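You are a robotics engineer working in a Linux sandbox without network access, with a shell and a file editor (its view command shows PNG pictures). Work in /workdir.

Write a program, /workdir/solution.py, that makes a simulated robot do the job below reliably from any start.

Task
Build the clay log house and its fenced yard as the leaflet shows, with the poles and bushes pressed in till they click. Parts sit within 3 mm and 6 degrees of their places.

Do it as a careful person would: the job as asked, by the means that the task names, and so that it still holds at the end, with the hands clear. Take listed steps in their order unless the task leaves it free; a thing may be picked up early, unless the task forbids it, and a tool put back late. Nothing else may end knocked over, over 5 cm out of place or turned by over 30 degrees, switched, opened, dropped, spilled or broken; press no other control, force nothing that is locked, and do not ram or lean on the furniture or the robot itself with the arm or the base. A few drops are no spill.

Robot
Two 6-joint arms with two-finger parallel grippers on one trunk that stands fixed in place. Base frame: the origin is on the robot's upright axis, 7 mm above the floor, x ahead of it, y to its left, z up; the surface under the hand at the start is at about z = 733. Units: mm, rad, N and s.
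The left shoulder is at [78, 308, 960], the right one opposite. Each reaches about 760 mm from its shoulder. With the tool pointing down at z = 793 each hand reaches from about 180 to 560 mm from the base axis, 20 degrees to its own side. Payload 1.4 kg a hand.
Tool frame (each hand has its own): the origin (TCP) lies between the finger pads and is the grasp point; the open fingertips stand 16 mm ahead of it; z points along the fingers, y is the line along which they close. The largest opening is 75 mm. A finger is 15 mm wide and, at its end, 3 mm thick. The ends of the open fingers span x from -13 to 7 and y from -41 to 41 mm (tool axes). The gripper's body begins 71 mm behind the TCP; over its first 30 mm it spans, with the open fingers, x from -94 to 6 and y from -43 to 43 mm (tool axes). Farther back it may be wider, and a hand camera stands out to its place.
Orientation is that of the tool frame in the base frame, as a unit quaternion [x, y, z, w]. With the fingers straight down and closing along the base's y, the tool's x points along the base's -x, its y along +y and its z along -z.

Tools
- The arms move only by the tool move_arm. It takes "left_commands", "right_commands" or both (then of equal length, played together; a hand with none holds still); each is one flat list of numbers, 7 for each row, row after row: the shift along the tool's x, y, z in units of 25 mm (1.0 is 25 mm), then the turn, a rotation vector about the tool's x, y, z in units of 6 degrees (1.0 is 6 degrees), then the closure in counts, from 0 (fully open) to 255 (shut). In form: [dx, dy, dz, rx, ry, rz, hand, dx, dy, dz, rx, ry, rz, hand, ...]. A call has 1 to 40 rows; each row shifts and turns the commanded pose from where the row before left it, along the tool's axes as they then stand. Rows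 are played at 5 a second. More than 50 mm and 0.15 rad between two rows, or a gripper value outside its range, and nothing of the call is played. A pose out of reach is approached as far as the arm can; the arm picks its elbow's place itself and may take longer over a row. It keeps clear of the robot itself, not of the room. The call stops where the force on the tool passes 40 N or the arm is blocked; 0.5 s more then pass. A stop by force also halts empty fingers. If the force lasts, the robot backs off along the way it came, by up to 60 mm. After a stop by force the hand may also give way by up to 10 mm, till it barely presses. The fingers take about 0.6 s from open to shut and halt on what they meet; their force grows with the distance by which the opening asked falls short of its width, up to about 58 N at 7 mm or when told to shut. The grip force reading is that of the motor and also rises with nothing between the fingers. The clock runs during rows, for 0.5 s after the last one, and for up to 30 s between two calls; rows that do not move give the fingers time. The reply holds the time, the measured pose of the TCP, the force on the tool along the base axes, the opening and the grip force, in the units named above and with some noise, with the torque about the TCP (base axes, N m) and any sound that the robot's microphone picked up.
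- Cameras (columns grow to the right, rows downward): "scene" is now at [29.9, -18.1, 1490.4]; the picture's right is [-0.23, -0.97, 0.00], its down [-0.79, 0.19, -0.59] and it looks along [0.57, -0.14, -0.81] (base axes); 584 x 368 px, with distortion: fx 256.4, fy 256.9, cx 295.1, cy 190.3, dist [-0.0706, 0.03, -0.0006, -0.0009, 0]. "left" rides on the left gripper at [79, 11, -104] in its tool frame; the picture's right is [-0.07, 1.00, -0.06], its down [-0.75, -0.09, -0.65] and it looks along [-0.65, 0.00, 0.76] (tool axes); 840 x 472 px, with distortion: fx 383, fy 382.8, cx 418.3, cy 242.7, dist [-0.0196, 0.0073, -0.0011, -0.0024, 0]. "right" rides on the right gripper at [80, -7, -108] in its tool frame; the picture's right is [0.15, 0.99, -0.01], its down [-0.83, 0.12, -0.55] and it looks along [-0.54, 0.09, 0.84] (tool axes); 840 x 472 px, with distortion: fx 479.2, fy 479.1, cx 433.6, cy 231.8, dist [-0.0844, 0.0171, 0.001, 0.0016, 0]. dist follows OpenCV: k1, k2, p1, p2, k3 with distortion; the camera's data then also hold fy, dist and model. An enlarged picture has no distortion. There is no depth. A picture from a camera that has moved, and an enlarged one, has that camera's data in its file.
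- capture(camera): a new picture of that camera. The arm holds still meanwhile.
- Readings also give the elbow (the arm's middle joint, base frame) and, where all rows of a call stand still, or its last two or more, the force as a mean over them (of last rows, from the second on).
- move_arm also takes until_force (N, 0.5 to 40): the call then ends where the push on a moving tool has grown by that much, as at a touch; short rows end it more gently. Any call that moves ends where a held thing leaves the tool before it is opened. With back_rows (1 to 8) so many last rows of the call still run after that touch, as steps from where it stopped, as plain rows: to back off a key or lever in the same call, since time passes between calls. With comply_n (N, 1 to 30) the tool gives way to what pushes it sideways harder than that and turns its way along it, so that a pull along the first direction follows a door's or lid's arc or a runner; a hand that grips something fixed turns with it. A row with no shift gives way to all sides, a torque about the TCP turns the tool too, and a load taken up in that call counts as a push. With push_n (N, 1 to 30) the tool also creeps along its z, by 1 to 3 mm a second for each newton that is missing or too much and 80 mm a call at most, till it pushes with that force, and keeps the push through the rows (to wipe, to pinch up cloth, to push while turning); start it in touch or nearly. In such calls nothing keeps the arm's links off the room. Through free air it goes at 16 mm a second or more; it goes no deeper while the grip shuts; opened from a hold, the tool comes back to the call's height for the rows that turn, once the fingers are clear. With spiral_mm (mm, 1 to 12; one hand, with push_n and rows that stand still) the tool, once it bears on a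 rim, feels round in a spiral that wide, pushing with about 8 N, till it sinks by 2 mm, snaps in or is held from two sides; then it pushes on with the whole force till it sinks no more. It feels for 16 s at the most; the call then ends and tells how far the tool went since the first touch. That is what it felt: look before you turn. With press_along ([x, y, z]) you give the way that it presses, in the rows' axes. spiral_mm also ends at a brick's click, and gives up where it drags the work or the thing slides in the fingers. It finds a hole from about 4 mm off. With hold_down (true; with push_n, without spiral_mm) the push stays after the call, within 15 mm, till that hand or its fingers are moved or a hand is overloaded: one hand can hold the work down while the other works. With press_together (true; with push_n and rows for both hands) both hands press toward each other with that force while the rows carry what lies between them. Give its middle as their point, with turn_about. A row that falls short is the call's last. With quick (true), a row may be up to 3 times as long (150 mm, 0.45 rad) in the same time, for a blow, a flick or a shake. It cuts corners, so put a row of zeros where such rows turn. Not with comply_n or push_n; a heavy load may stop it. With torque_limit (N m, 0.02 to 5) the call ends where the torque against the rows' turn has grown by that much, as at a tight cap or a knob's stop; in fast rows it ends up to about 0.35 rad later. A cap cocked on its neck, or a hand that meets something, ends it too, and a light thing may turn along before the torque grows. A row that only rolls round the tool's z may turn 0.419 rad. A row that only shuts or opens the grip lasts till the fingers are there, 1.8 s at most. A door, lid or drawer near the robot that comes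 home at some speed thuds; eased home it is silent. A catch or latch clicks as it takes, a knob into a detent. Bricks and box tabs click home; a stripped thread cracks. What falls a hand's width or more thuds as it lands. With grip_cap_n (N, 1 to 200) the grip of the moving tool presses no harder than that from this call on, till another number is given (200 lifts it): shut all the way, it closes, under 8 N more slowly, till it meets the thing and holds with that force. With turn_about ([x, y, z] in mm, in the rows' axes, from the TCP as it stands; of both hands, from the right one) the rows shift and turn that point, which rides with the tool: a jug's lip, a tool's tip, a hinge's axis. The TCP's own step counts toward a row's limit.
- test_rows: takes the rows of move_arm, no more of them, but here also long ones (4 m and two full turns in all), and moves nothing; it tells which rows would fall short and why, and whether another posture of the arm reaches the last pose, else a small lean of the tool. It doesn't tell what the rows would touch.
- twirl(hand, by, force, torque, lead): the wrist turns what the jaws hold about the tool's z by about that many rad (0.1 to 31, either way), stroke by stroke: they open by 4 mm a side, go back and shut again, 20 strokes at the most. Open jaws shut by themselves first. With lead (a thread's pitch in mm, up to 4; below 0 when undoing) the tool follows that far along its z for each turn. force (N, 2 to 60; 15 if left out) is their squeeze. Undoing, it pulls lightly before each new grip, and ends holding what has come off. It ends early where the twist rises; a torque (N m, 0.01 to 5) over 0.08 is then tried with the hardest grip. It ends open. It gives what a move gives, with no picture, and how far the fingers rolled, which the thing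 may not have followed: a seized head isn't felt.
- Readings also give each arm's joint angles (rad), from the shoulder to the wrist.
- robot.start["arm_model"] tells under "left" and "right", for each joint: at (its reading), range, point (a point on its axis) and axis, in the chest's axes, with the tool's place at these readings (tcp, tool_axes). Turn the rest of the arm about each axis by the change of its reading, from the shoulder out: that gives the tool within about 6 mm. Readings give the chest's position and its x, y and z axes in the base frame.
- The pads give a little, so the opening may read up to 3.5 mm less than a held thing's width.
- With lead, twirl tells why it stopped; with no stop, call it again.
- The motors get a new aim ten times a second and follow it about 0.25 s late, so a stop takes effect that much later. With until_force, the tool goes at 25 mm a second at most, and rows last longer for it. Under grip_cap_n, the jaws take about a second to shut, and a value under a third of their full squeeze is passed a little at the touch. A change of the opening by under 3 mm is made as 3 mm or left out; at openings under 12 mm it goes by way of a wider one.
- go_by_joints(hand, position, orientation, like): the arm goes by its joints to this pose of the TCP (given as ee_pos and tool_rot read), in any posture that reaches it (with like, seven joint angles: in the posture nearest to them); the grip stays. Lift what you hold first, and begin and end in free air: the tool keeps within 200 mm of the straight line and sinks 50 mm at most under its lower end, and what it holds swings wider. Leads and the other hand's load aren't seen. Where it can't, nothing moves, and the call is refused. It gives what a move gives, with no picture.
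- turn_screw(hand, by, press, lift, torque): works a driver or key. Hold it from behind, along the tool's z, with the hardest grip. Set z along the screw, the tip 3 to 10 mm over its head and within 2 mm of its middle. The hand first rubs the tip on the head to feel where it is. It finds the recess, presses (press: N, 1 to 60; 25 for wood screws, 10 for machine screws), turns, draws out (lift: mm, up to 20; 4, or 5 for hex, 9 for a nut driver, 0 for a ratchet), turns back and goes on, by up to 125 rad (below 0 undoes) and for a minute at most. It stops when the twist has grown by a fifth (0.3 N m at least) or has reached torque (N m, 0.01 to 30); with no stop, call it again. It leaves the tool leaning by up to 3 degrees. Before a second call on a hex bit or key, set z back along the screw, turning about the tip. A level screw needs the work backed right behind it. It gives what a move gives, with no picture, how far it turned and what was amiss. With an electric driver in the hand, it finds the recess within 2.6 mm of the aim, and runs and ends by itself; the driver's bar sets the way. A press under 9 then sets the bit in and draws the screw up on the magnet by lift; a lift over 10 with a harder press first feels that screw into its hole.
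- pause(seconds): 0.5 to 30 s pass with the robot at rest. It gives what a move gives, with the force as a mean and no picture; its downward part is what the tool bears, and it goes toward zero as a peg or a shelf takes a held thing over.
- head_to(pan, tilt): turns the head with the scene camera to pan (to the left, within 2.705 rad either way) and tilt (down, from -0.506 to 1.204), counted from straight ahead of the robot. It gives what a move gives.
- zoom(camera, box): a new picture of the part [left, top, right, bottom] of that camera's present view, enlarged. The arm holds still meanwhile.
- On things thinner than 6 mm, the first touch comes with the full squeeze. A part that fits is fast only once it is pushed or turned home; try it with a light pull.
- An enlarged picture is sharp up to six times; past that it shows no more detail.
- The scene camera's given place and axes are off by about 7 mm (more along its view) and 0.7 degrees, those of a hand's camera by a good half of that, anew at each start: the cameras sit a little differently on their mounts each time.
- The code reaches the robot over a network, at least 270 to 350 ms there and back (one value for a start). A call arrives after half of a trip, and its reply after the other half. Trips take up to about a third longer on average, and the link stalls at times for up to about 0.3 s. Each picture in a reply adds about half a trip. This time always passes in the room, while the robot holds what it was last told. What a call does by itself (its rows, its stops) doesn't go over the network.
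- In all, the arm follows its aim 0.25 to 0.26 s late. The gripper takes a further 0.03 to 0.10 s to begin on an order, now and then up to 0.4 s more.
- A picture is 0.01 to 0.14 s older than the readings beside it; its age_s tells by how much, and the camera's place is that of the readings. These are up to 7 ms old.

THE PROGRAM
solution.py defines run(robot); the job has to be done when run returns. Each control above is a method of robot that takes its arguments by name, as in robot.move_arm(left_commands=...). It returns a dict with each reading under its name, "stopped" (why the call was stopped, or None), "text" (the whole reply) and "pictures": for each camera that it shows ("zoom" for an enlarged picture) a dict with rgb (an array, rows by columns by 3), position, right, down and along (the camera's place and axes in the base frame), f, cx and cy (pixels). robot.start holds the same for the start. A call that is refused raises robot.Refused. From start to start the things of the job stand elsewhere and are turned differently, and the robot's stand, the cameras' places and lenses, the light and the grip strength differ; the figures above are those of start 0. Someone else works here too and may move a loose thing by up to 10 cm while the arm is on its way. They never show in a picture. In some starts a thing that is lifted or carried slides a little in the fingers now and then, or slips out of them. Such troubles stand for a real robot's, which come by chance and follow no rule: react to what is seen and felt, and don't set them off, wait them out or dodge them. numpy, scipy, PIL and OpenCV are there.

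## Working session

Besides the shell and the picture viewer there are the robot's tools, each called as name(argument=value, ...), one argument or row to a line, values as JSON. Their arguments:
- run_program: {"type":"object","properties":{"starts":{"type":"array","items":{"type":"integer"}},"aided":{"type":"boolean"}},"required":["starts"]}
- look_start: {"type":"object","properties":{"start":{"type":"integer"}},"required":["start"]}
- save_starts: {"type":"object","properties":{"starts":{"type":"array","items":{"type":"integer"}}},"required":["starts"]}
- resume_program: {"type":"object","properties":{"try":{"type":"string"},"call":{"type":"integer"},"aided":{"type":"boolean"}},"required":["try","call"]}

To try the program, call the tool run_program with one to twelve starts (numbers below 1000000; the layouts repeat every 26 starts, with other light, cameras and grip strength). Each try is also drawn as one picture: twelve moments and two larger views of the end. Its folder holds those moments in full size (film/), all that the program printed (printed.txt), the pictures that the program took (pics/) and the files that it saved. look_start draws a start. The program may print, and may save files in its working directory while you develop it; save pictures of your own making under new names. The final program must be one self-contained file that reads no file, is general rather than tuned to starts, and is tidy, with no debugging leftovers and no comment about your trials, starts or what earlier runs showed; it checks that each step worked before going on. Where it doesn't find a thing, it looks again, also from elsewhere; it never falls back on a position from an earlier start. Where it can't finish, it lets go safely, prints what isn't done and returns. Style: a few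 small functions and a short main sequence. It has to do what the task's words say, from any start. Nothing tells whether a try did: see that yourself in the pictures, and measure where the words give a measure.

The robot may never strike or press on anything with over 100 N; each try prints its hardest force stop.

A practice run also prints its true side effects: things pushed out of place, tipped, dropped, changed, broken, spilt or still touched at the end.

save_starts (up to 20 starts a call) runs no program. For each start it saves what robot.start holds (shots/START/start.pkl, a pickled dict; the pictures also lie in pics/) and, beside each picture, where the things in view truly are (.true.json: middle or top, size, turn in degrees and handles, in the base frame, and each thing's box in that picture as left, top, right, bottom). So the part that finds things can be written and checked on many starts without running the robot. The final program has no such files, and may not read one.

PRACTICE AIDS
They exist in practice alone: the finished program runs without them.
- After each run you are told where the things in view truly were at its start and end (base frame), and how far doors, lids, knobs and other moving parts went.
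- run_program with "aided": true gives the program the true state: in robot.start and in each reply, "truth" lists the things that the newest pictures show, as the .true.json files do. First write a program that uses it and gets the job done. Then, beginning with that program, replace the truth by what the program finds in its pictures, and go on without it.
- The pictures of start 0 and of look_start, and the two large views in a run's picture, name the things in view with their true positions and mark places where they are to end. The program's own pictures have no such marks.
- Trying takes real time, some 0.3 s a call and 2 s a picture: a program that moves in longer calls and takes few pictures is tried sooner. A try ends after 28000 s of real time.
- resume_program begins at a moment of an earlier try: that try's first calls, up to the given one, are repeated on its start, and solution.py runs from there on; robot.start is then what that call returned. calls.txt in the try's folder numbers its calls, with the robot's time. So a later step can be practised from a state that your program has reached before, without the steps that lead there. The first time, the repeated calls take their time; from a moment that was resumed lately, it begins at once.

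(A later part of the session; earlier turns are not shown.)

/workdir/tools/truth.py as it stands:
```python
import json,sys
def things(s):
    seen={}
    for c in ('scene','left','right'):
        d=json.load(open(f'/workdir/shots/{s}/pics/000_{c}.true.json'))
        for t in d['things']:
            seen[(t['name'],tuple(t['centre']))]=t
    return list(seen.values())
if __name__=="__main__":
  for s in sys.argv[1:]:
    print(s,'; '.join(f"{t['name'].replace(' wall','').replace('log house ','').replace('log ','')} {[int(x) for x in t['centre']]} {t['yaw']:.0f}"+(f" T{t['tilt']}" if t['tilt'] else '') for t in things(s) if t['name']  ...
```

```bash
cd /workdir && ls && wc -l src/*.py dev/*.py && cat src/a_geometry.py src/b_parts.py
```

```text
dev
pics
runs
shots
solution.py
src
start0
tools
v
   75 src/a_geometry.py
   89 src/b_parts.py
  244 src/c_views.py
  106 src/d_outlines.py
  215 src/e_arm.py
   19 dev/an5.py
   41 dev/base.py
   21 dev/cal0.py
   27 dev/dbg.py
   19 dev/e1.py
   16 dev/e2.py
   15 dev/e3.py
   22 dev/e4.py
   26 dev/e5.py
   17 dev/e6.py
   34 dev/e7.py
   36 dev/e8.py
   36 dev/env.py
   53 dev/kin.py
   11 dev/m1.py
   65 dev/reg0.py
   10 dev/t1.py
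   27 dev/t2.py
   23 dev/t3.py
   13 dev/t4.py
    8 dev/t5.py
   16 dev/t6.py
   35 dev/t7.py
 1319 total
"""Builds the clay log house and its fenced yard, in the leaflet's order.

The head camera finds the lawn and the parts. The lawn's speckles then serve as the target that calibrates both
arms and that ties each close picture to the work. One hand carries a part, the other watches it from the side.
Lengths are in mm, joint angles in rad, other angles in degrees. Poses are 4 x 4 matrices.
"""
from functools import cached_property
from itertools import product

import cv2
import numpy as np
from numpy.linalg import inv, norm
from scipy.optimize import least_squares
from scipy.spatial.transform import Rotation


class Trouble(Exception):
    """A step did not work out."""


# ---------------------------------------------------------------- poses

def shift(x=0.0, y=0.0, z=0.0):
    pose = np.eye(4)
    pose[:3, 3] = x, y, z
    return pose


def turn(axis, degrees):
    i, j = {'x': (1, 2), 'y': (2, 0), 'z': (0, 1)}[axis]
    pose, angle = np.eye(4), np.radians(degrees)
    pose[i, i] = pose[j, j] = np.cos(angle)
    pose[j, i], pose[i, j] = np.sin(angle), -np.sin(angle)
    return pose


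def twist(vector):
    """The pose that a shift and a rotation vector stand for."""
    pose = shift(*vector[:3])
    pose[:3, :3] = cv2.Rodrigues(np.radians(vector[3:6]))[0]
    return pose


def untwist(pose):
    return np.r_[pose[:3, 3], np.degrees(Rotation.from_matrix(pose[:3, :3]).as_rotvec())]


def apply(pose, points):
    return np.asarray(points, float) @ pose[:3, :3].T + pose[:3, 3]


def nudged(pose, vector):
    """The pose, shifted and turned about its own origin along the outer axes."""
    return shift(*pose[:3, 3]) @ twist(vector) @ shift(*-pose[:3, 3]) @ pose


def difference(pose, other):
    """The nudge that takes other to pose."""
    return np.r_[pose[:3, 3] - other[:3, 3], untwist(pose @ inv(other))[3:]]


def heading(vector):
    return np.degrees(np.arctan2(vector[1], vector[0]))


def upright(pose):
    return shift(*pose[:3, 3]) @ turn('z', heading(pose[:, 0]))


def unit(vectors):
    return vectors / np.maximum(norm(vectors, axis=-1, keepdims=True), 1e-9)


DOWN = turn('y', 180)


# ---------------------------------------------------------------- the parts
# A shape is a list of convex pieces, each given by its corner points. A part's x runs along it, its y through it
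# and its z upward, from the middle of the face on which it sits.

def rod(start, end, radius, cap, flat=1.0):
    """A bar along x or z with rounded ends; flat narrows it across y."""
    start, end = np.array(start, float), np.array(end, float)
    along, angles = unit(end - start), np.radians(np.arange(0, 360, 22.5))
    ring = radius * (np.outer(np.cos(angles), (0, 1, 0)) + flat * np.outer(np.sin(angles), np.cross(along, (0, 1, 0))))
    return np.vstack([tip + sign * along * cap * inset + ring * (1 - cap / radius * lack)
                      for tip, sign in ((start, 1), (end, -1)) for inset, lack in ((0, 0.8), (0.3, 0.27), (0.85, 0))])


def block(xs, ys, zs):
    return np.array(list(product(xs, ys, zs)), float)


def prism(outline, half):
    return np.array([(x, y, z) for x, z in outline for y in (-half, half)], float)


def logs(start, end, *courses):
    return [rod((start, 0, 9 * k + 4.5), (end, 0, 9 * k + 4.5), 5.5, 3.8, 0.85) for k in courses]


def peg(x, length):
    return rod((x, 0, -length), (x, 0, 2), 3, 1.8)


def fence(half, pickets):
    return ([rod((x, 0, 0), (x, 0, 31), 4.5, 3) for x in (-half, half)]
            + [rod((x, 0, 3.5), (x, 0, 27.5), 3.2, 2.8) for x in pickets]
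            + [rod((-half, 0, z), (half, 0, z), 1.8, 1) for z in (10.5, 21.5)])


def gable_top():
    return ([prism([(side * 52, 27), (side * 5.5, 62.5), (side * 5.5, 27)], 5.1) for side in (-1, 1)]
            + [block((-6, 6), (-5, 5), (27, 53))])


def roof_slopes():
    outline = np.array([(60.6, 0), (63, 3.3), (0, 51), (0, 45.7)])
    return [prism(outline * (side, 1), 25)[:, [1, 0, 2]] for side in (-1, 1)]


def roof_moss():
    outline = np.array([(59, 6), (60.5, 8), (5, 49.5), (5, 46.5)])
    verges = [prism(outline * (side, 1), 2.5)[:, [1, 0, 2]] + (22.5, 0, 0) for side in (-1, 1)]
    return [np.vstack([block((-25, 25), (-6, 6), (48, 60)), block((-23, 23), (-4, 4), (62.3,))]), *verges]


def ball():
    rings = ((0, 4), (4, 8), (8, 10.8), (12, 11.4), (16, 10), (19.5, 7), (22, 2.5))
    return np.array([(r * np.cos(a), r * np.sin(a), z) for z, r in rings for a in np.radians(np.arange(0, 360, 18))])


def patch(x, y, half_x, half_y):
    return block((x - half_x, x + half_x), (y - half_y, y + half_y), (RACK_TOP,))


RACK_TOP = 14
SLOTS = list(product((-68, 68), (-87, -29, 29, 87)))
WALLS = ('lower side wall', 'window wall', 'plain end wall', 'doorway wall', 'gable')
SHAPES = {  # pieces by their stuff; later ones show in front of earlier ones
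    'lower side wall': {'clay': logs(-43, 43, 0, 1, 2) + logs(-27, 27, 3)},
    'window wall': {'clay': logs(-43, 43, 0, 1) + logs(-27, 27, 2)},
    'plain end wall': {'clay': logs(-36, 36, 0, 1, 2) + logs(-52, 52, 3)},
    'doorway wall': {'clay': logs(-36, -11, 0, 1, 2) + logs(11, 36, 0, 1, 2) + logs(-52, 52, 3)},
    'gable': {'clay': logs(-36, 36, 0, 1) + logs(-52, 52, 2) + gable_top()},
    'door': {'dark': [block((-10, 10), (-3, 3), (-8, 26))]},
    'short fence': {'wood': [peg(-19, 8), peg(19, 8)], 'fence': fence(19, [0])},
    'long fence': {'wood': [peg(-36, 8), peg(36, 8)], 'fence': fence(36, [-12, 12])},
    'pole': {'wood': [peg(0, 7)], 'dark': [rod((0, 0, 0), (0, 0, 42), 6, 2.5), rod((0, 0, 40), (0, 0, 60), 6, 4)],
             'fence': [rod((0, 0, 41.5), (0, 0, 48.5), 6.7, 1)]},
    'bush': {'wood': [peg(0, 7)], 'roses': [ball()]},
    'beam': {'wood': [rod((-47.5, 0, 5), (47.5, 0, 5), 5, 1)]},
    'roof half': {'tile': roof_slopes(), 'moss': roof_moss()},
    'wall rack': {'wood': [patch(0, 0, 140, 120)], 'dark': [patch(x, y, 53, 6.2) for x, y in SLOTS]},
    'yard rack': {'wood': [patch(0, 0, 140, 120)],
                  'dark': [patch(78.5, -37.5, 49, 3), patch(25.5, -91.5, 3, 3), patch(90.5, -91.5, 3, 3)]},
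}
SEATS = {  # where parts stand in the racks
    'wall rack': [(WALLS, shift(x, y, 5)) for x, y in SLOTS],
    'yard rack': [((kind,), shift(x, y, RACK_TOP)) for kind, xs, y in (
        ('long fence', (-85, 20), 15.5), ('door', (108,), 15.5), ('short fence', (-102, -24.5), -39),
        ('pole', (-99, -44), -91.5)) for x in xs],
}
```

```bash
cd /workdir && cat src/c_views.py src/d_outlines.py
```

```text
# ---------------------------------------------------------------- pictures

class View:
    """A picture without distortion, with its lens matrix and its camera's pose."""

    def __init__(self, rgb, lens, pose):
        self.rgb, self.lens, self.pose = rgb, lens, pose
        self.cover = None

    @cached_property
    def colours(self):
        """Redness, blueness and, with less weight, brightness; shade changes them little."""
        return np.log(blur(self.rgb, 0.6) + 12) @ np.float32([[1, -1, 0], [0, -0.7, 0.7], [0.15, 0.2, 0.05]]).T

    def mask(self, pieces):
        image = np.zeros(self.rgb.shape[:2], np.uint8)
        for piece in pieces:
            if apply(inv(self.pose), piece)[:, 2].min() > 5:
                cv2.fillConvexPoly(image, cv2.convexHull(self.project(piece).round().astype(np.int32)), 1)
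        return image

    def hide(self, pieces):
        """Marks what other things take up of the picture."""
        self.cover = cv2.dilate(self.mask(pieces), np.ones((5, 5)))

    def project(self, points):
        rays = apply(inv(self.pose), points) @ self.lens.T
        return rays[..., :2] / np.maximum(rays[..., 2:], 5)

    def ray(self, pixels):
        pixels = np.asarray(pixels, float)
        return unit(np.insert(pixels, 2, 1, -1) @ inv(self.lens).T @ self.pose[:3, :3].T)

    def ground(self, pixels, height):
        rays = self.ray(pixels)
        return self.pose[:3, 3] + rays * (height - self.pose[2, 3]) / np.minimum(rays[..., 2:], -0.01)

    def scale(self, point):
        """Pixels to the mm at a point."""
        return self.lens[0, 0] / max(apply(inv(self.pose), point)[2], 20)

    def flat(self, plane, half, step):
        """The picture laid onto a square of a plane, and the map from there to its own pixels."""
        grid = [[step, 0, -half], [0, step, -half], [0, 0, 1]]
        mapping = self.lens @ (inv(self.pose) @ plane)[:3, [0, 1, 3]] @ grid
        size = round(2 * half / step) + 1
        flags = cv2.INTER_LINEAR | cv2.WARP_INVERSE_MAP
        return cv2.warpPerspective(self.rgb, mapping, (size, size), flags=flags), mapping

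    def locate(self, points, pixels, guess):
        """The pose, near a guess, of a thing whose points show at these pixels."""
        start = untwist(inv(self.pose) @ guess)[:, None]
        _, turning, place = cv2.solvePnP(points, pixels, self.lens, None, np.radians(start[3:]), start[:3].copy(), True)
        return self.pose @ twist(np.r_[place.ravel(), np.degrees(turning.ravel())])


def as_view(picture):
    pose = shift(*picture['position'])
    pose[:3, :3] = Rotation.from_matrix(np.c_[picture['right'], picture['down'], picture['along']]).as_matrix()
    lens = np.array([[picture['f'], 0, picture['cx']], [0, picture['f'], picture['cy']], [0, 0, 1]])
    return View(picture['rgb'], lens, pose)


def enlarge(robot, camera, whole, point, times):
    """A new picture round a point, so many times larger than the camera's whole view."""
    size = np.array(robot.start['pictures'][camera]['rgb'].shape[1::-1])
    half = size / 2 / np.clip(times, 1, 6)
    middle = np.clip(whole.project(point), half, size - half)
    box = np.r_[middle - half, middle + half].round(2).tolist()
    return as_view(robot.zoom(camera=camera, box=box)['pictures']['zoom'])


def blur(image, sigma):
    return cv2.GaussianBlur(image.astype(np.float32), (0, 0), sigma)


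def sample(image, pixels, outside=0):
    pixels = np.asarray(pixels, np.float32)
    values = cv2.remap(image, pixels.reshape(len(pixels), -1, 2), None, cv2.INTER_LINEAR, borderValue=outside)
    return values.reshape(pixels.shape[:-1] + image.shape[2:])


def summit(scores):
    """Column and row of the highest score, to a fraction of a pixel."""
    inner = scores[1:-1, 1:-1]
    row, column = np.add(np.unravel_index(inner.argmax(), inner.shape), 1)
    before, top, after = np.c_[scores[row, column - 1:column + 2], scores[row - 1:row + 2, column]]
    return [column, row] + vertex(before, top, after)


def vertex(before, top, after):
    return np.clip((before - after) / (2 * np.minimum(before - 2 * top + after, -1e-6)), -1, 1)


def through(mapping, pixels):
    return cv2.perspectiveTransform(np.array([pixels], float), mapping)[0]


class Head:
    """The scene camera."""

    def __init__(self, robot):
        self.robot, self.correction = robot, np.eye(4)
        robot.head_to(pan=0, tilt=1.05)
        self.whole = self.overview()

    def overview(self):
        rows, columns = self.robot.start['pictures']['scene']['rgb'].shape[:2]
        return as_view(self.robot.zoom(camera='scene', box=[0, 0, columns, rows])['pictures']['zoom'])

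    def look(self, point, times):
        view = enlarge(self.robot, 'scene', self.whole, point, times)
        view.pose = self.correction @ view.pose
        return view

    def survey(self, height):
        """The table as if seen straight from above, at 1 mm a pixel, pieced together from enlarged pictures."""
        whole = self.overview()
        whole.pose = self.correction @ whole.pose
        x, y, z = whole.pose[:3, 3]
        lens = np.array([[z - height, 0, 800 - y], [0, z - height, 880 - x], [0, 0, 1]])
        plan = View(None, lens, shift(x, y, z) @ turn('z', 90) @ DOWN)
        wide, _ = repaint(whole, plan)
        plan.rgb, best = wide.copy(), 0
        for ahead, left in product((270, 500, 720), (-520, -160, 200, 560)):
            tile, margin = repaint(self.look((ahead, left, height), 4), plan)
            tile = np.dstack([matched(tile[..., k], wide[..., k], margin > 8) for k in range(3)])
            plan.rgb[margin > best] = tile[margin > best]
            best = np.maximum(best, margin)
        return plan


def repaint(view, plan):
    """A picture turned into the plan's, and how far each pixel lies from its border."""
    mapping = view.lens @ view.pose[:3, :3].T @ plan.pose[:3, :3] @ inv(plan.lens)
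    margin = cv2.distanceTransform(np.pad(np.ones(np.subtract(view.rgb.shape[:2], 4), np.uint8), 2), cv2.DIST_C, 3)
    flags = cv2.INTER_LINEAR | cv2.WARP_INVERSE_MAP
    return [cv2.warpPerspective(image, mapping, (1520, 730), flags=flags) for image in (view.rgb, margin)]


def matched(channel, model, where):
    """A colour channel, exposed like the model's."""
    gain = np.median((model[where] + 1.0) / (channel[where] + 1.0))
    return np.clip(channel * gain, 0, 255).astype(np.uint8)


# ---------------------------------------------------------------- the lawn

LAWN_THICKNESS = 18
HOLES = np.array([(side * x, y, 0.0) for side in (-1, 1)
                  for x, y in ((62, -86), (24, -86), (82, -48), (42, -48), (82, 24), (82, 84))])
STONES = np.array([(1.5, -88, 0), (-1.5, -66, 0), (1.5, -44, 0), (-1.5, -22, 0)])
DOWELS = np.array([(x, y, 0.0) for x in (-42, 42) for y in (5, 71)])
GRAIN = 0.4  # mm a pixel in maps of the lawn


def speckles(rgb):
    light = np.log(rgb[..., :2].sum(2) + 20.0)
    return np.clip(blur(light, 0.8) - blur(light, 3), -0.15, 0.15)


def spot_lawn(view):
    """Roughly where the lawn's top is: the greenest square, with its stones to the front."""
    plane, half, step = shift(450, 0, 755), 400, 2
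    rgb = view.flat(plane, half, step)[0] + 10.0
    green = blur(np.log(rgb[..., 1] / rgb[..., 0]) + 0.3 * np.log(rgb[..., 1] / rgb[..., 2]), 1.5)
    _, level, _, (column, row) = cv2.minMaxLoc(cv2.blur(green, (75, 75)))
    mask = (green > (level + np.median(green)) / 2).astype(np.uint8)
    labels = cv2.connectedComponents(cv2.morphologyEx(mask, cv2.MORPH_OPEN, np.ones((9, 9))))[1]
    counts = np.bincount(labels[max(row - 30, 0):row + 30, max(column - 30, 0):column + 30].ravel(), minlength=2)
    middle, size, angle = cv2.minAreaRect(np.argwhere(labels == counts[1:].argmax() + 1)[:, ::-1])
    if not 160 < step * min(size) <= step * max(size) < 250:
        raise Trouble('the lawn is not in sight')
    poses = [plane @ shift(*np.multiply(middle, step) - half) @ turn('z', angle + k) for k in (0, 90, 180, 270)]
    spots = [((apply(inv(plane) @ pose, STONES) + half) / step).round().astype(int) for pose in poses]
    return poses[np.argmin([green[at[:, 1], at[:, 0]].mean() for at in spots])]


class Lawn:
    """The lawn's pose, and the pattern of its grass by which any picture of it is located."""

    def __init__(self, head):
        self.pose = spot_lawn(head.whole)
        view = head.look(self.pose[:3, 3], 5.5)
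        self.pose = spot_lawn(view)
        for reach in (20, 6, 3):
            self.pose = self.by_holes(view, reach)
        self.pattern = speckles(view.flat(self.pose, 100, GRAIN)[0])

    def by_holes(self, view, reach):
        rgb, mapping = view.flat(self.pose, 120, GRAIN)
        shade = np.clip(rgb[..., 1] / cv2.medianBlur(rgb[..., 1], 51).clip(1), 0.45, 0.9).astype(np.float32)
        hole = blur(np.hypot(*np.mgrid[-14:15, -14:15]) > 3.35 / GRAIN, 1)
        scores = cv2.matchTemplate(shade, hole, cv2.TM_CCOEFF_NORMED)
        corners = ((HOLES[:, :2] + 120) / GRAIN).round().astype(int) - 14 - reach
        found = [summit(scores[j:j + 2 * reach + 1, i:i + 2 * reach + 1]) + (i + 14, j + 14) for i, j in corners]
        pose = self.agreed(view, HOLES, found, mapping, self.pose, 3, 7)
        if pose is None:
            raise Trouble("the lawn's holes are not in sight")
        return pose

    @staticmethod
    def agreed(view, points, found, mapping, guess, slack, quorum):
        """The pose on which most of the matches agree, or None."""
        if len(points) < quorum:
            return None
        points, found = np.array(points, float), np.array(found, float)
        good = cv2.findHomography(points[:, :2] / GRAIN, found, cv2.RANSAC, slack, maxIters=5000)[1].ravel() > 0
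        if good.sum() < quorum or np.linalg.eigvalsh(np.cov(points[good, :2].T))[0] < 100:
            return None
        return view.locate(points[good], through(mapping, found[good]), guess)

    def by_patches(self, view, guess, reach, slack):
        rgb, mapping = view.flat(guess, 100 + reach * GRAIN, GRAIN)
        seen, points, found = speckles(rgb), [], []
        for j, i in product(range(6, 464, 19), range(18, 452, 18)):
            patch = self.pattern[j:j + 33, i:i + 33]
            scores = cv2.matchTemplate(seen[j:j + 33 + 2 * reach, i:i + 33 + 2 * reach], patch, cv2.TM_CCOEFF_NORMED)
            if patch.std() > 0.015 and 0.55 < scores[1:-1, 1:-1].max() < 0.999:
                points.append(((i + 16) * GRAIN - 100, (j + 16) * GRAIN - 100, 0))
                found.append(summit(scores) + (i + 16, j + 16))
        return self.agreed(view, points, found, mapping, guess, slack, 25)

    def by_keypoints(self, view):
        rgb, mapping = view.flat(self.pose, 260, GRAIN)
        sift = cv2.SIFT_create(8000)
        (known, marks), (seen, candidates) = [sift.detectAndCompute((128 + 800 * image).astype(np.uint8), None)
                                              for image in (self.pattern, speckles(rgb))]
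        if len(seen) < 20:
            return None
        pairs = [a for a, b in cv2.BFMatcher().knnMatch(marks, candidates, 2) if a.distance < 0.8 * b.distance]
        points = [(*np.multiply(known[pair.queryIdx].pt, GRAIN) - 100, 0) for pair in pairs]
        return self.agreed(view, points, [seen[pair.trainIdx].pt for pair in pairs], mapping, self.pose, 4, 10)

    def seen_in(self, view):
        """The lawn's pose as this picture has it, or None."""
        pose = self.by_patches(view, self.pose, 20, 2)
        if pose is None:
            pose = self.by_keypoints(view)
        for reach, slack in ((8, 2), (3, 1)):
            pose = None if pose is None else self.by_patches(view, pose, reach, slack)
        return pose


# ---------------------------------------------------------------- finding shapes by their outlines

def pieces_of(kind, pose):
    return [apply(pose, piece) for pieces in SHAPES[kind].values() for piece in pieces]


def outline(view, kind, pose, spacing):
    """Points along a shape's outline in a picture, with their outward directions there and their stuff."""
    stuffs = np.array([k for k, pieces in enumerate(SHAPES[kind].values()) for _ in pieces])
    scale, points, normals, owners, hulls = view.scale(pose[:3, 3]), [], [], [], []
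    for owner, corners in enumerate(pieces_of(kind, pose)):
        pixels = view.project(corners)
        order = cv2.convexHull(pixels.astype(np.float32), returnPoints=False).ravel()
        sides = pixels[np.roll(order, -1)] - pixels[order]
        run = np.cumsum([0, *norm(sides, axis=1)])
        share, side = np.modf(np.interp(np.arange(1e-3, run[-1], spacing * scale), run, range(len(run))))
        side, outward = side.astype(int), unit(sides[:, ::-1] * (1, -1))
        start, end = corners[order[side]], corners[np.roll(order, -1)[side]]
        points.append(start + share[:, None] * (end - start))
        normals.append(outward[side])
        owners += [owner] * len(side)
        hulls.append((outward, (outward * pixels[order]).sum(1)))
    points, normals, owners = np.vstack(points), np.vstack(normals), np.array(owners)
    beside, free = view.project(points) + 0.8 * scale * normals, np.ones(len(points), bool)
    for owner, (outward, levels) in enumerate(hulls):
        free &= ((beside @ outward.T - levels).max(1) > 0.1 * scale) | (stuffs[owners] > stuffs[owner])
    return points[free], normals[free], stuffs[owners[free]]


def edge_field(view, shrink, pixel):
    """The direction of the edge at each pixel of the shrunken picture, as a vector at the doubled angle."""
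    colours = blur(cv2.resize(view.colours, None, fx=shrink, fy=shrink, interpolation=cv2.INTER_AREA), 0.6)
    down, right = np.gradient(colours, pixel, axis=(0, 1))
    field = np.dstack([(right ** 2 - down ** 2).sum(2), 2 * (right * down).sum(2)])
    field /= (right ** 2 + down ** 2).sum(2, keepdims=True) + 0.018 ** 2
    field[cv2.resize(view.cover, field.shape[1::-1]) > 0] = 0
    return field.astype(np.float32)


def search(view, kind, poses, reach, pixel=1.5):
    """Slides the outline from each pose by up to so many mm; gives the best scores with their poses, best first."""
    shrink = 1 / pixel / view.scale(poses[0][:3, 3])
    field, steps, found = edge_field(view, shrink, pixel), int(reach / pixel) + 1, []
    for pose in poses:
        points, normals, _ = outline(view, kind, pose, pixel)
        pixels = (view.project(points) * shrink + (shrink - 1) / 2).round().astype(int)
        low, size = pixels.min(0), np.ptp(pixels, axis=0) + 1
        template = np.zeros((size[1], size[0], 2), np.float32)
        np.add.at(template, tuple((pixels - low).T[::-1]), np.c_[normals ** 2 @ (1, -1), 2 * normals.prod(1)])
        start = np.clip(low - steps, -size // 2, field.shape[1::-1])
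        span = np.maximum(np.minimum(low + steps, field.shape[1::-1] - size // 2) - start, 2) + size
        window = cv2.warpAffine(field, np.c_[np.eye(2), -start], span.tolist(), flags=cv2.INTER_NEAREST)
        scores = cv2.matchTemplate(window, template, cv2.TM_CCORR) / len(points)
        middle = points.mean(0)
        moved = view.ground(view.project(middle) + (start + summit(scores) - low) / shrink, middle[2])
        found.append((scores.max(), shift(*moved - middle) @ pose))
    return sorted(found, key=lambda entry: -entry[0])


def edges_near(view, kind, pose, floor, reach):
    """For each point of the visible outline, how far outside it the shape's colour ends, and how clearly."""
    scale = view.scale(pose[:3, 3])
    points, normals, stuffs = outline(view, kind, pose, 1.2)
    pixels = view.project(points)
    free = (points[:, 2] > floor) & (sample(view.cover, pixels + normals * scale, 1) == 0)
    points, normals, stuffs, pixels = points[free], normals[free], stuffs[free], pixels[free]
    if len(points) == 0:
        return points, normals, np.zeros(0), np.zeros(0)
    step = max(0.2, 0.5 / scale)
    count = int(reach / step) + 5
    offsets = step * np.arange(-count, count + 1)
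    profiles = sample(view.colours, pixels[:, None] + scale * offsets[:, None] * normals[:, None])
    unlike = np.zeros(profiles.shape[:2])
    for stuff in set(stuffs):
        own = profiles[stuffs == stuff]
        inner = own[:, abs(offsets + 1.5).argmin()]
        tones = np.array_split(inner[inner[:, 0].argsort()], 3 if list(SHAPES[kind])[stuff] == 'roses' else 1)
        unlike[stuffs == stuff] = np.min([norm(own - np.median(tone, 0), axis=2) for tone in tones if len(tone)], 0)
    rise = unlike[:, 5:-1] - unlike[:, 1:-5]
    before, top, after = rise[:, :-2], rise[:, 1:-1].clip(0), rise[:, 2:]
    clear = (top >= np.maximum(before, after)) * top / (top + 0.08) / (1 + (unlike[:, :-8] / 0.4) ** 2)
    best = np.arange(len(points)), (clear / (1 + (offsets[4:-4] / reach) ** 2)).argmax(1)
    return points, normals, offsets[4:-4][best[1]] + step * vertex(before[best], top[best], after[best]), clear[best]


def fit(views, kind, guess, spread, floor=0, reaches=(4, 3, 2, 1.5)):
    """The pose that best suits the pictures and a guess with this spread, and how much of the outline shows."""
    pose, firmness = guess, np.diag(1.0 / np.square(spread))
    for reach in reaches:
        slopes, offsets, clear = [], [], []
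        for view in views:
            points, normals, gaps, strengths = edges_near(view, kind, pose, floor, reach)
            own = apply(inv(pose), points)
            moves = [view.project(apply(pose @ twist(0.01 * axis), own)) - view.project(points) for axis in np.eye(6)]
            slopes.append((moves * normals).sum(2).T / 0.01 / view.scale(pose[:3, 3]))
            offsets.append(gaps)
            clear.append(strengths)
        slopes, offsets, clear = np.vstack(slopes), np.concatenate(offsets), np.concatenate(clear)
        change, pull = np.zeros(6), firmness @ untwist(inv(pose) @ guess)
        for slack in reach * np.array([1, 0.5, 0.35, 0.35]):
            weighted = slopes.T * clear / (1 + ((offsets - slopes @ change) / slack) ** 2) ** 2 * 2
            change = np.linalg.solve(weighted @ slopes + firmness, weighted @ offsets + pull)
        pose = pose @ twist(change)
    return (clear * (abs(offsets - slopes @ change) < 1)).sum() / (len(clear) + 10), pose
```

```bash
cd /workdir && cat src/e_arm.py; cat dev/env.py dev/dbg.py dev/m1.py
```

```text
# ---------------------------------------------------------------- the arms

UPPER_ARM, FOREARM, FOREARM_BEND, WRIST = 264, 252.24, 0.2402, 74
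HAND = shift(44, 0, 166.3)
JOINT_LOW = np.array([-2.58, -1.53, 0.3, -1.53, 0.04, -2.05])
JOINT_HIGH = np.array([3.0, 2.05, 3.05, 1.53, 3.1, 2.05])
STIFFNESS = np.array([80e3, 80e3, 80e3, 10e3, 10e3, 10e3])  # N mm / rad


class Arm:
    """One arm with its gripper and camera. Poses and angles are the true ones unless they are called read."""

    def __init__(self, robot, name):
        self.robot, self.name = robot, name
        self.side = 1 if name == 'right' else -1
        self.shoulder = self.read_shoulder = np.array([60, -300 * self.side, 960.0])
        self.offsets = np.zeros(6)
        self.opening = 75
        self.note(robot.start)
        self.command = self.read
        camera = as_view(robot.start['pictures'][name])
        self.lens = camera.lens
        self.mount = self.read_mount = inv(self.read) @ camera.pose

    def links(self, angles):
        """The shoulder, the elbow and the two wrist joints."""
        slopes = np.cumsum(angles[1:4]) - [0, FOREARM_BEND, 0]
        steps = np.c_[np.sin(slopes), np.zeros(3), np.cos(slopes)] * [[UPPER_ARM], [FOREARM], [WRIST]]
        swing = turn('z', np.degrees(self.side * angles[0]))
        return self.shoulder + apply(swing, np.cumsum([(20, 0, 0), *steps], 0))

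    def forward(self, angles):
        swing, *pitches, lean, roll = np.degrees(angles)
        wrist = shift(*self.links(angles)[-1]) @ turn('z', self.side * swing) @ turn('y', sum(pitches))
        return wrist @ turn('x', self.side * (lean - 90)) @ turn('z', self.side * roll) @ HAND

    def inverse(self, pose):
        """The joint angles for a pose; one that is too far off is drawn in at its height."""
        x, y, z = apply(pose, -HAND[:3, 3]) - self.shoulder
        axes = turn('z', -heading((x, y))) @ pose
        pitch = np.arctan2(axes[0, 2], axes[2, 2]) % (2 * np.pi)
        up = np.clip(z - WRIST * np.cos(pitch), -500, 500)
        out = min(np.hypot(x, y) - 20 - WRIST * np.sin(pitch), np.sqrt(513 ** 2 - up ** 2))
        bend = np.arccos(max((out ** 2 + up ** 2 - UPPER_ARM ** 2 - FOREARM ** 2) / (2 * UPPER_ARM * FOREARM), -1))
        upper = np.arctan2(out, up) - np.arctan2(FOREARM * np.sin(bend), UPPER_ARM + FOREARM * np.cos(bend))
        lean, roll = -np.arcsin(np.clip(axes[1, 2], -1, 1)), np.arctan2(axes[1, 0], axes[1, 1])
        return np.array([self.side * np.arctan2(y, x), upper, bend + FOREARM_BEND,
                         pitch - upper - bend - FOREARM_BEND, np.pi / 2 + self.side * lean, self.side * roll])

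    def slack(self, pose):
        """How many mm a pose lies within the arm's reach; a joint's limit counts like a lever of 200 mm."""
        angles = self.inverse(pose)
        links = self.links(angles)
        stretch = 506 - norm(links[2] - links[0]) - norm(links[3] - apply(pose, -HAND[:3, 3]))
        return min(stretch, 200 * (np.minimum(angles - JOINT_LOW, JOINT_HIGH - angles).min() - 0.08))

    def jacobian(self, angles, point=(0, 0, 0)):
        """How a point of the tool moves with each joint."""
        here = apply(self.forward(angles), point)
        return np.array([apply(self.forward(angles + step), point) - here for step in 1e-5 * np.eye(6)]).T / 1e-5

    def adjust(self, errors):
        """Takes on the errors of the six joints (degrees), of the camera's mount (a twist) and of the shoulder."""
        self.offsets, self.mount = np.radians(errors[:6]), self.read_mount @ twist(errors[6:12])
        change = self.read_shoulder + errors[12:] - self.shoulder
        self.shoulder = self.shoulder + change
        self.read, self.command = shift(*change) @ self.read, shift(*change) @ self.command

    def note(self, reply):
        self.reply = reply
        self.read = self.forward(np.delete(reply[self.name + '_joint angles'], 2))
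        self.read[:3, 3] = reply[self.name + '_ee_pos'] + self.shoulder - self.read_shoulder
        self.width = reply[self.name + '_grip_width']

    @property
    def angles(self):
        return self.inverse(self.read) + self.offsets

    @property
    def pose(self):
        return self.forward(self.angles)

    @property
    def aim(self):
        """The joint angles last commanded."""
        return self.inverse(self.command) + self.offsets

    def jump(self, angles):
        """Goes quickly by the joints through free air."""
        target = self.forward(angles - self.offsets)
        position = target[:3, 3] - self.shoulder + self.read_shoulder
        try:
            self.note(self.robot.go_by_joints(hand=self.name, position=position.tolist(),
                                              orientation=Rotation.from_matrix(target[:3, :3]).as_quat().tolist(),
                                              like=np.insert(angles - self.offsets, 2, 0).tolist()))
            self.command = target
        except self.robot.Refused:
            self.play([angles])
        self.heed()

    def heed(self):
        if self.reply['stopped']:
            self.command = self.read
            raise Trouble(self.reply['stopped'])

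    def play(self, path, **options):
        """Goes through a list of joint angles, one row each, or more where a step is too long for one."""
        rows = []
        for last, angles in zip([self.aim, *path], path):
            for count in range(2, 200):
                poses = [self.forward(between - self.offsets) for between in np.linspace(last, angles, count)[1:]]
                steps = np.array([untwist(inv(a) @ b) for a, b in zip([self.command, *poses], poses)])
                if norm(steps[:, :3], axis=1).max() < 48 and norm(steps[:, 3:], axis=1).max() < 8.4:
                    break
            rows += [[*step[:3] / 25, *step[3:] / 6, round(255 * (1 - self.opening / 75))] for step in steps]
            self.command = poses[-1]
        for first in range(0, len(rows), 40):
            commands = {self.name + '_commands': np.ravel(rows[first:first + 40]).tolist()}
            self.note(self.robot.move_arm(**commands, **options))
            self.heed()

    def look(self, point, radius):
        """A new picture that shows so many mm round a point."""
        whole = View(None, self.lens, self.pose @ self.mount)
        view = enlarge(self.robot, self.name, whole, point, self.lens[1, 2] / radius / whole.scale(point))
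        self.read = shift(*self.shoulder - self.read_shoulder) @ view.pose @ inv(self.read_mount)
        view.pose = self.pose @ self.mount
        return view

    def gazing(self, point, distance, bearing, dip, roll=0):
        """The tool's pose from which the camera sees a point beyond the fingers, along a bearing and downward."""
        camera = shift(*point) @ turn('z', bearing - 90) @ turn('x', -90 - dip) @ shift(z=-distance)
        return camera @ turn('z', 180 + roll) @ turn('x', -10) @ inv(self.mount)

    def park(self):
        self.jump(self.inverse(shift(330, self.shoulder[1], 1190) @ turn('y', -48) @ DOWN))


# ---------------------------------------------------------------- calibration

FINGERTIPS = np.array([(6.3, -39, 15.7), (6.3, 39, 15.7)])


def fingertip_rays(views, tool):
    """The directions, in the camera's axes, of the tips of the open fingers, which alone are dull in all views."""
    light = np.max([blur(2.0 * view.rgb.max(2) - view.rgb.min(2), 1) for view in views], 0)
    view, rays = views[-1], []
    for tip, flank in zip(view.project(apply(tool, FINGERTIPS)), view.project(apply(tool, FINGERTIPS - (6, 0, 10)))):
        along = unit(tip - flank)
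        offset = np.dstack(np.mgrid[:light.shape[0], :light.shape[1]][::-1]) - tip
        near = norm(offset, axis=2) < 0.17 * view.lens[0, 0]
        dark = near & (light < np.percentile(light[near], (2, 50)) @ (0.6, 0.4))
        labels = cv2.connectedComponents(dark.astype(np.uint8))[1]
        finger = offset[labels == np.bincount(labels[dark]).argmax()]
        front = (finger @ along).max()
        end = finger[finger @ along > front - 0.005 * view.lens[0, 0]].mean(0)
        rays.append(view.ray(tip + end + along * (front - end @ along)) @ view.pose[:3, :3])
    return np.array(rays)


def varied_postures(arm, point, count):
    """Postures, as unlike as may be, in which the arm looks at a point from high over the table's middle."""
    postures = []
    for x, y, z, roll in product((170, 250, 330, 410), (-30, 50, 130, 210, 290), (1000, 1070, 1140), (-60, -20, 20, 60)):
        sight = point - (x, -arm.side * y, z)
        dip = np.degrees(np.arcsin(-unit(sight)[2]))
        pose = arm.gazing(point, norm(sight), heading(sight), dip, roll)
        angles = arm.inverse(pose)
        if dip > 35 and pose[2, 3] > 910 and arm.slack(pose) > 5 and abs(arm.links(angles)[:, 1]).max() < 340:
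            postures.append(angles)
    chosen = [arm.aim]
    for _ in range(count):
        chosen.append(max(postures, key=lambda angles: norm((angles - chosen) * (2, 2, 1, 1, 1, 0.4), axis=1).min()))
    return sorted(chosen[1:], key=lambda angles: angles[5])


def sightings(arm, lawn):
    """Joint readings, each with the lawn's pose in the camera's frame, and the directions of the fingertips."""
    found, tips = [], []
    for number, angles in enumerate(varied_postures(arm, lawn.pose[:3, 3], 9)):
        arm.jump(angles)
        view = arm.look(lawn.pose[:3, 3], 140)
        seen = lawn.seen_in(view)
        if seen is not None:
            found.append((arm.angles, inv(view.pose) @ seen))
        if number % 3 == 2:
            tips.append(arm.look(apply(arm.pose, FINGERTIPS.mean(0)), 38))
    if len(found) < 4:
        raise Trouble(f'the {arm.name} camera does not make out the lawn')
    rays = fingertip_rays(tips, arm.pose)
    arm.park()
    return found, rays


def calibrate(arms, head, lawn):
    """Finds the errors of the joints' readings and of the cameras' places, with the lawn's true pose."""
    data = [sightings(arm, lawn) for arm in arms]
    by_head, level = lawn.pose, upright(lawn.pose)

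    def misfits(values):
        lawn.pose = level @ shift(*values[30:33]) @ turn('z', values[33])
        out = [values[30:] / (10, 10, 10, 0.8)]
        for arm, (found, rays), errors in zip(arms, data, values[:30].reshape(2, 15)):
            arm.adjust(errors)
            out.append(errors / np.repeat((3, 6, 0.3, 8, 1.5), (6, 3, 3, 2, 1)))
            out.append((unit(apply(inv(arm.mount), FINGERTIPS)) - rays).ravel() / 0.002)
            out += [difference(arm.forward(angles + arm.offsets), lawn.pose @ inv(arm.mount @ seen))
                    / np.repeat((1, 0.2), 3) for angles, seen in found]
        return np.concatenate(out)

    rough = least_squares(misfits, np.zeros(34), loss='soft_l1', f_scale=3, ftol=1e-3).x
    misfits(least_squares(misfits, rough, loss='cauchy', f_scale=3, ftol=1e-4).x)
    head.correction = lawn.pose @ inv(by_head)

import glob,pickle,time,sys,os
for f in sorted(glob.glob('/workdir/src/*.py')): exec(compile(open(f).read(),f,'exec'))
sys.path.insert(0,'/workdir/tools'); from geo import loadpics,bgr,mont
np.set_printoptions(precision=2, suppress=True, linewidth=200)
class RB:
    def __init__(s,start): s.start=start
def mkarms(s=0):
    rb=RB(pickle.load(open(f'/workdir/shots/{s}/start.pkl','rb'))); return [Arm(rb,n) for n in ('left','right')]
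class Replay:
    class Refused(Exception): pass
    def __init__(s,d):
        s.D=pickle.load(open(d+'/log.pkl','rb')); s.start=s.D['start']; s.n=0
        s.files=[f for f in sorted(glob.glob(d+'/pics/*.png'),key=lambda f:int(os.path.basename(f).split('_')[0])) if not os.path.basename(f).startswith('000_')]; s.k=0
    def __getattr__(s,name):
        def call(**kw):
            n,k,r=s.D['replies'][s.n]
            if name=='go_by_joints' and n!=name: raise s.Refused()
            assert n==name,(s.n,n,name); s.n+=1
            for p in r.get('pictures',{}).values(): p['rgb']=bgr(cv2.imread(s.files[s.k])); s.k+=1
            return r
        return call
from truth import things
KIND={'log gable':'gable','plank door':'door','ridge beam':'beam','corner pole':'pole','rose bush':'bush'}
def truthparts(s,lawn):
    th=things(s); t=[t for t in th if 'lawn' in t['name']][0]; W=lawn@inv(shift(*np.array(t['centre'])-[0,0,21])@turn('z',t['yaw'])); out=[]
    for t in th:
        k=KIND.get(t['name'],t['name'])
        if k not in SHAPES: continue
        P=np.vstack([p for v in SHAPES[k].values() for p in v]); c=(P.max(0)+P.min(0))/2
        out.append((k,W@shift(*t['centre'])@turn('z',t['yaw']-(90 if k=='roof half' else 0))@shift(*-c),t['tilt']))
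    return out
def mkview(d): return View(d['rgb'],d['lens'],d['pose'])
def draw(im,view,kind,pose,col=(255,255,0),s=1):
    pts=view.project(outline(view,kind,pose,1.5/view.scale(pose[:3,3])/s*2)[0])
    for p in ((pts+.5)*s-.5).round().astype(int):
        if 0<=p[1]<im.shape[0] and 0<=p[0]<im.shape[1]: im[p[1],p[0]]=col

# ---- development hooks
import pickle, time, traceback
np.set_printoptions(precision=2, suppress=True, linewidth=200)
LOG=[]; REPLIES=[]
def P(*a):
    print(*a,file=open('dbg.txt','a'))
class Spy:
    def __init__(s,robot): s.r=robot; s.start=robot.start; s.Refused=robot.Refused; s.n=0; s.t=0
    def __getattr__(s,name):
        def call(**kw):
            r=getattr(s.r,name)(**kw); s.n+=1; s.t=r.get('time_s',s.t)
            REPLIES.append((name,kw,{k:({c:{a:b for a,b in p.items() if a!='rgb'} for c,p in v.items()} if k=='pictures' else v) for k,v in r.items()}))
            return r
        return call
_ls=least_squares
def least_squares(f,x,**kw):
    r=_ls(f,x,**kw)
    if len(x)==34 and kw['loss']=='cauchy': P('cal',r.x,'res',np.sort(abs(f(r.x)))[-4:])
    return r
_run=run
def run(robot):
    global SPY
    SPY=Spy(robot); t0=time.time()
    try: _run(SPY)
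    finally:
        pickle.dump(dict(start=dict(robot.start),replies=REPLIES,log=LOG),open('log.pkl','wb')); print('real s',round(time.time()-t0),'cpu',round(time.process_time()))
def run(robot):
    arms=[Arm(robot,n) for n in ('left','right')]
    for arm in arms: arm.park()
    head=Head(robot); lawn=Lawn(head)
    calibrate(arms,head,lawn); print(untwist(lawn.pose)+[0,0,21,0,0,0])
    plan=head.survey(lawn.pose[2,3]-18); LOG.append(dict(plan=plan.__dict__,lawn=lawn.pose,arms=[(a.offsets,a.mount) for a in arms]))
    for arm in arms:
        c=np.array([450,lawn.pose[1,3]-arm.side*300,lawn.pose[2,3]]); y=np.clip(c[1],-400,330)
        for T in (shift(330,y*.6,900)@turn('z',-arm.side*25)@turn('y',-20)@DOWN,shift(450,y,900)@turn('y',-10)@DOWN):
            arm.jump(arm.inverse(T)); LOG.append(arm.look(c,300).__dict__)
        arm.park()
```

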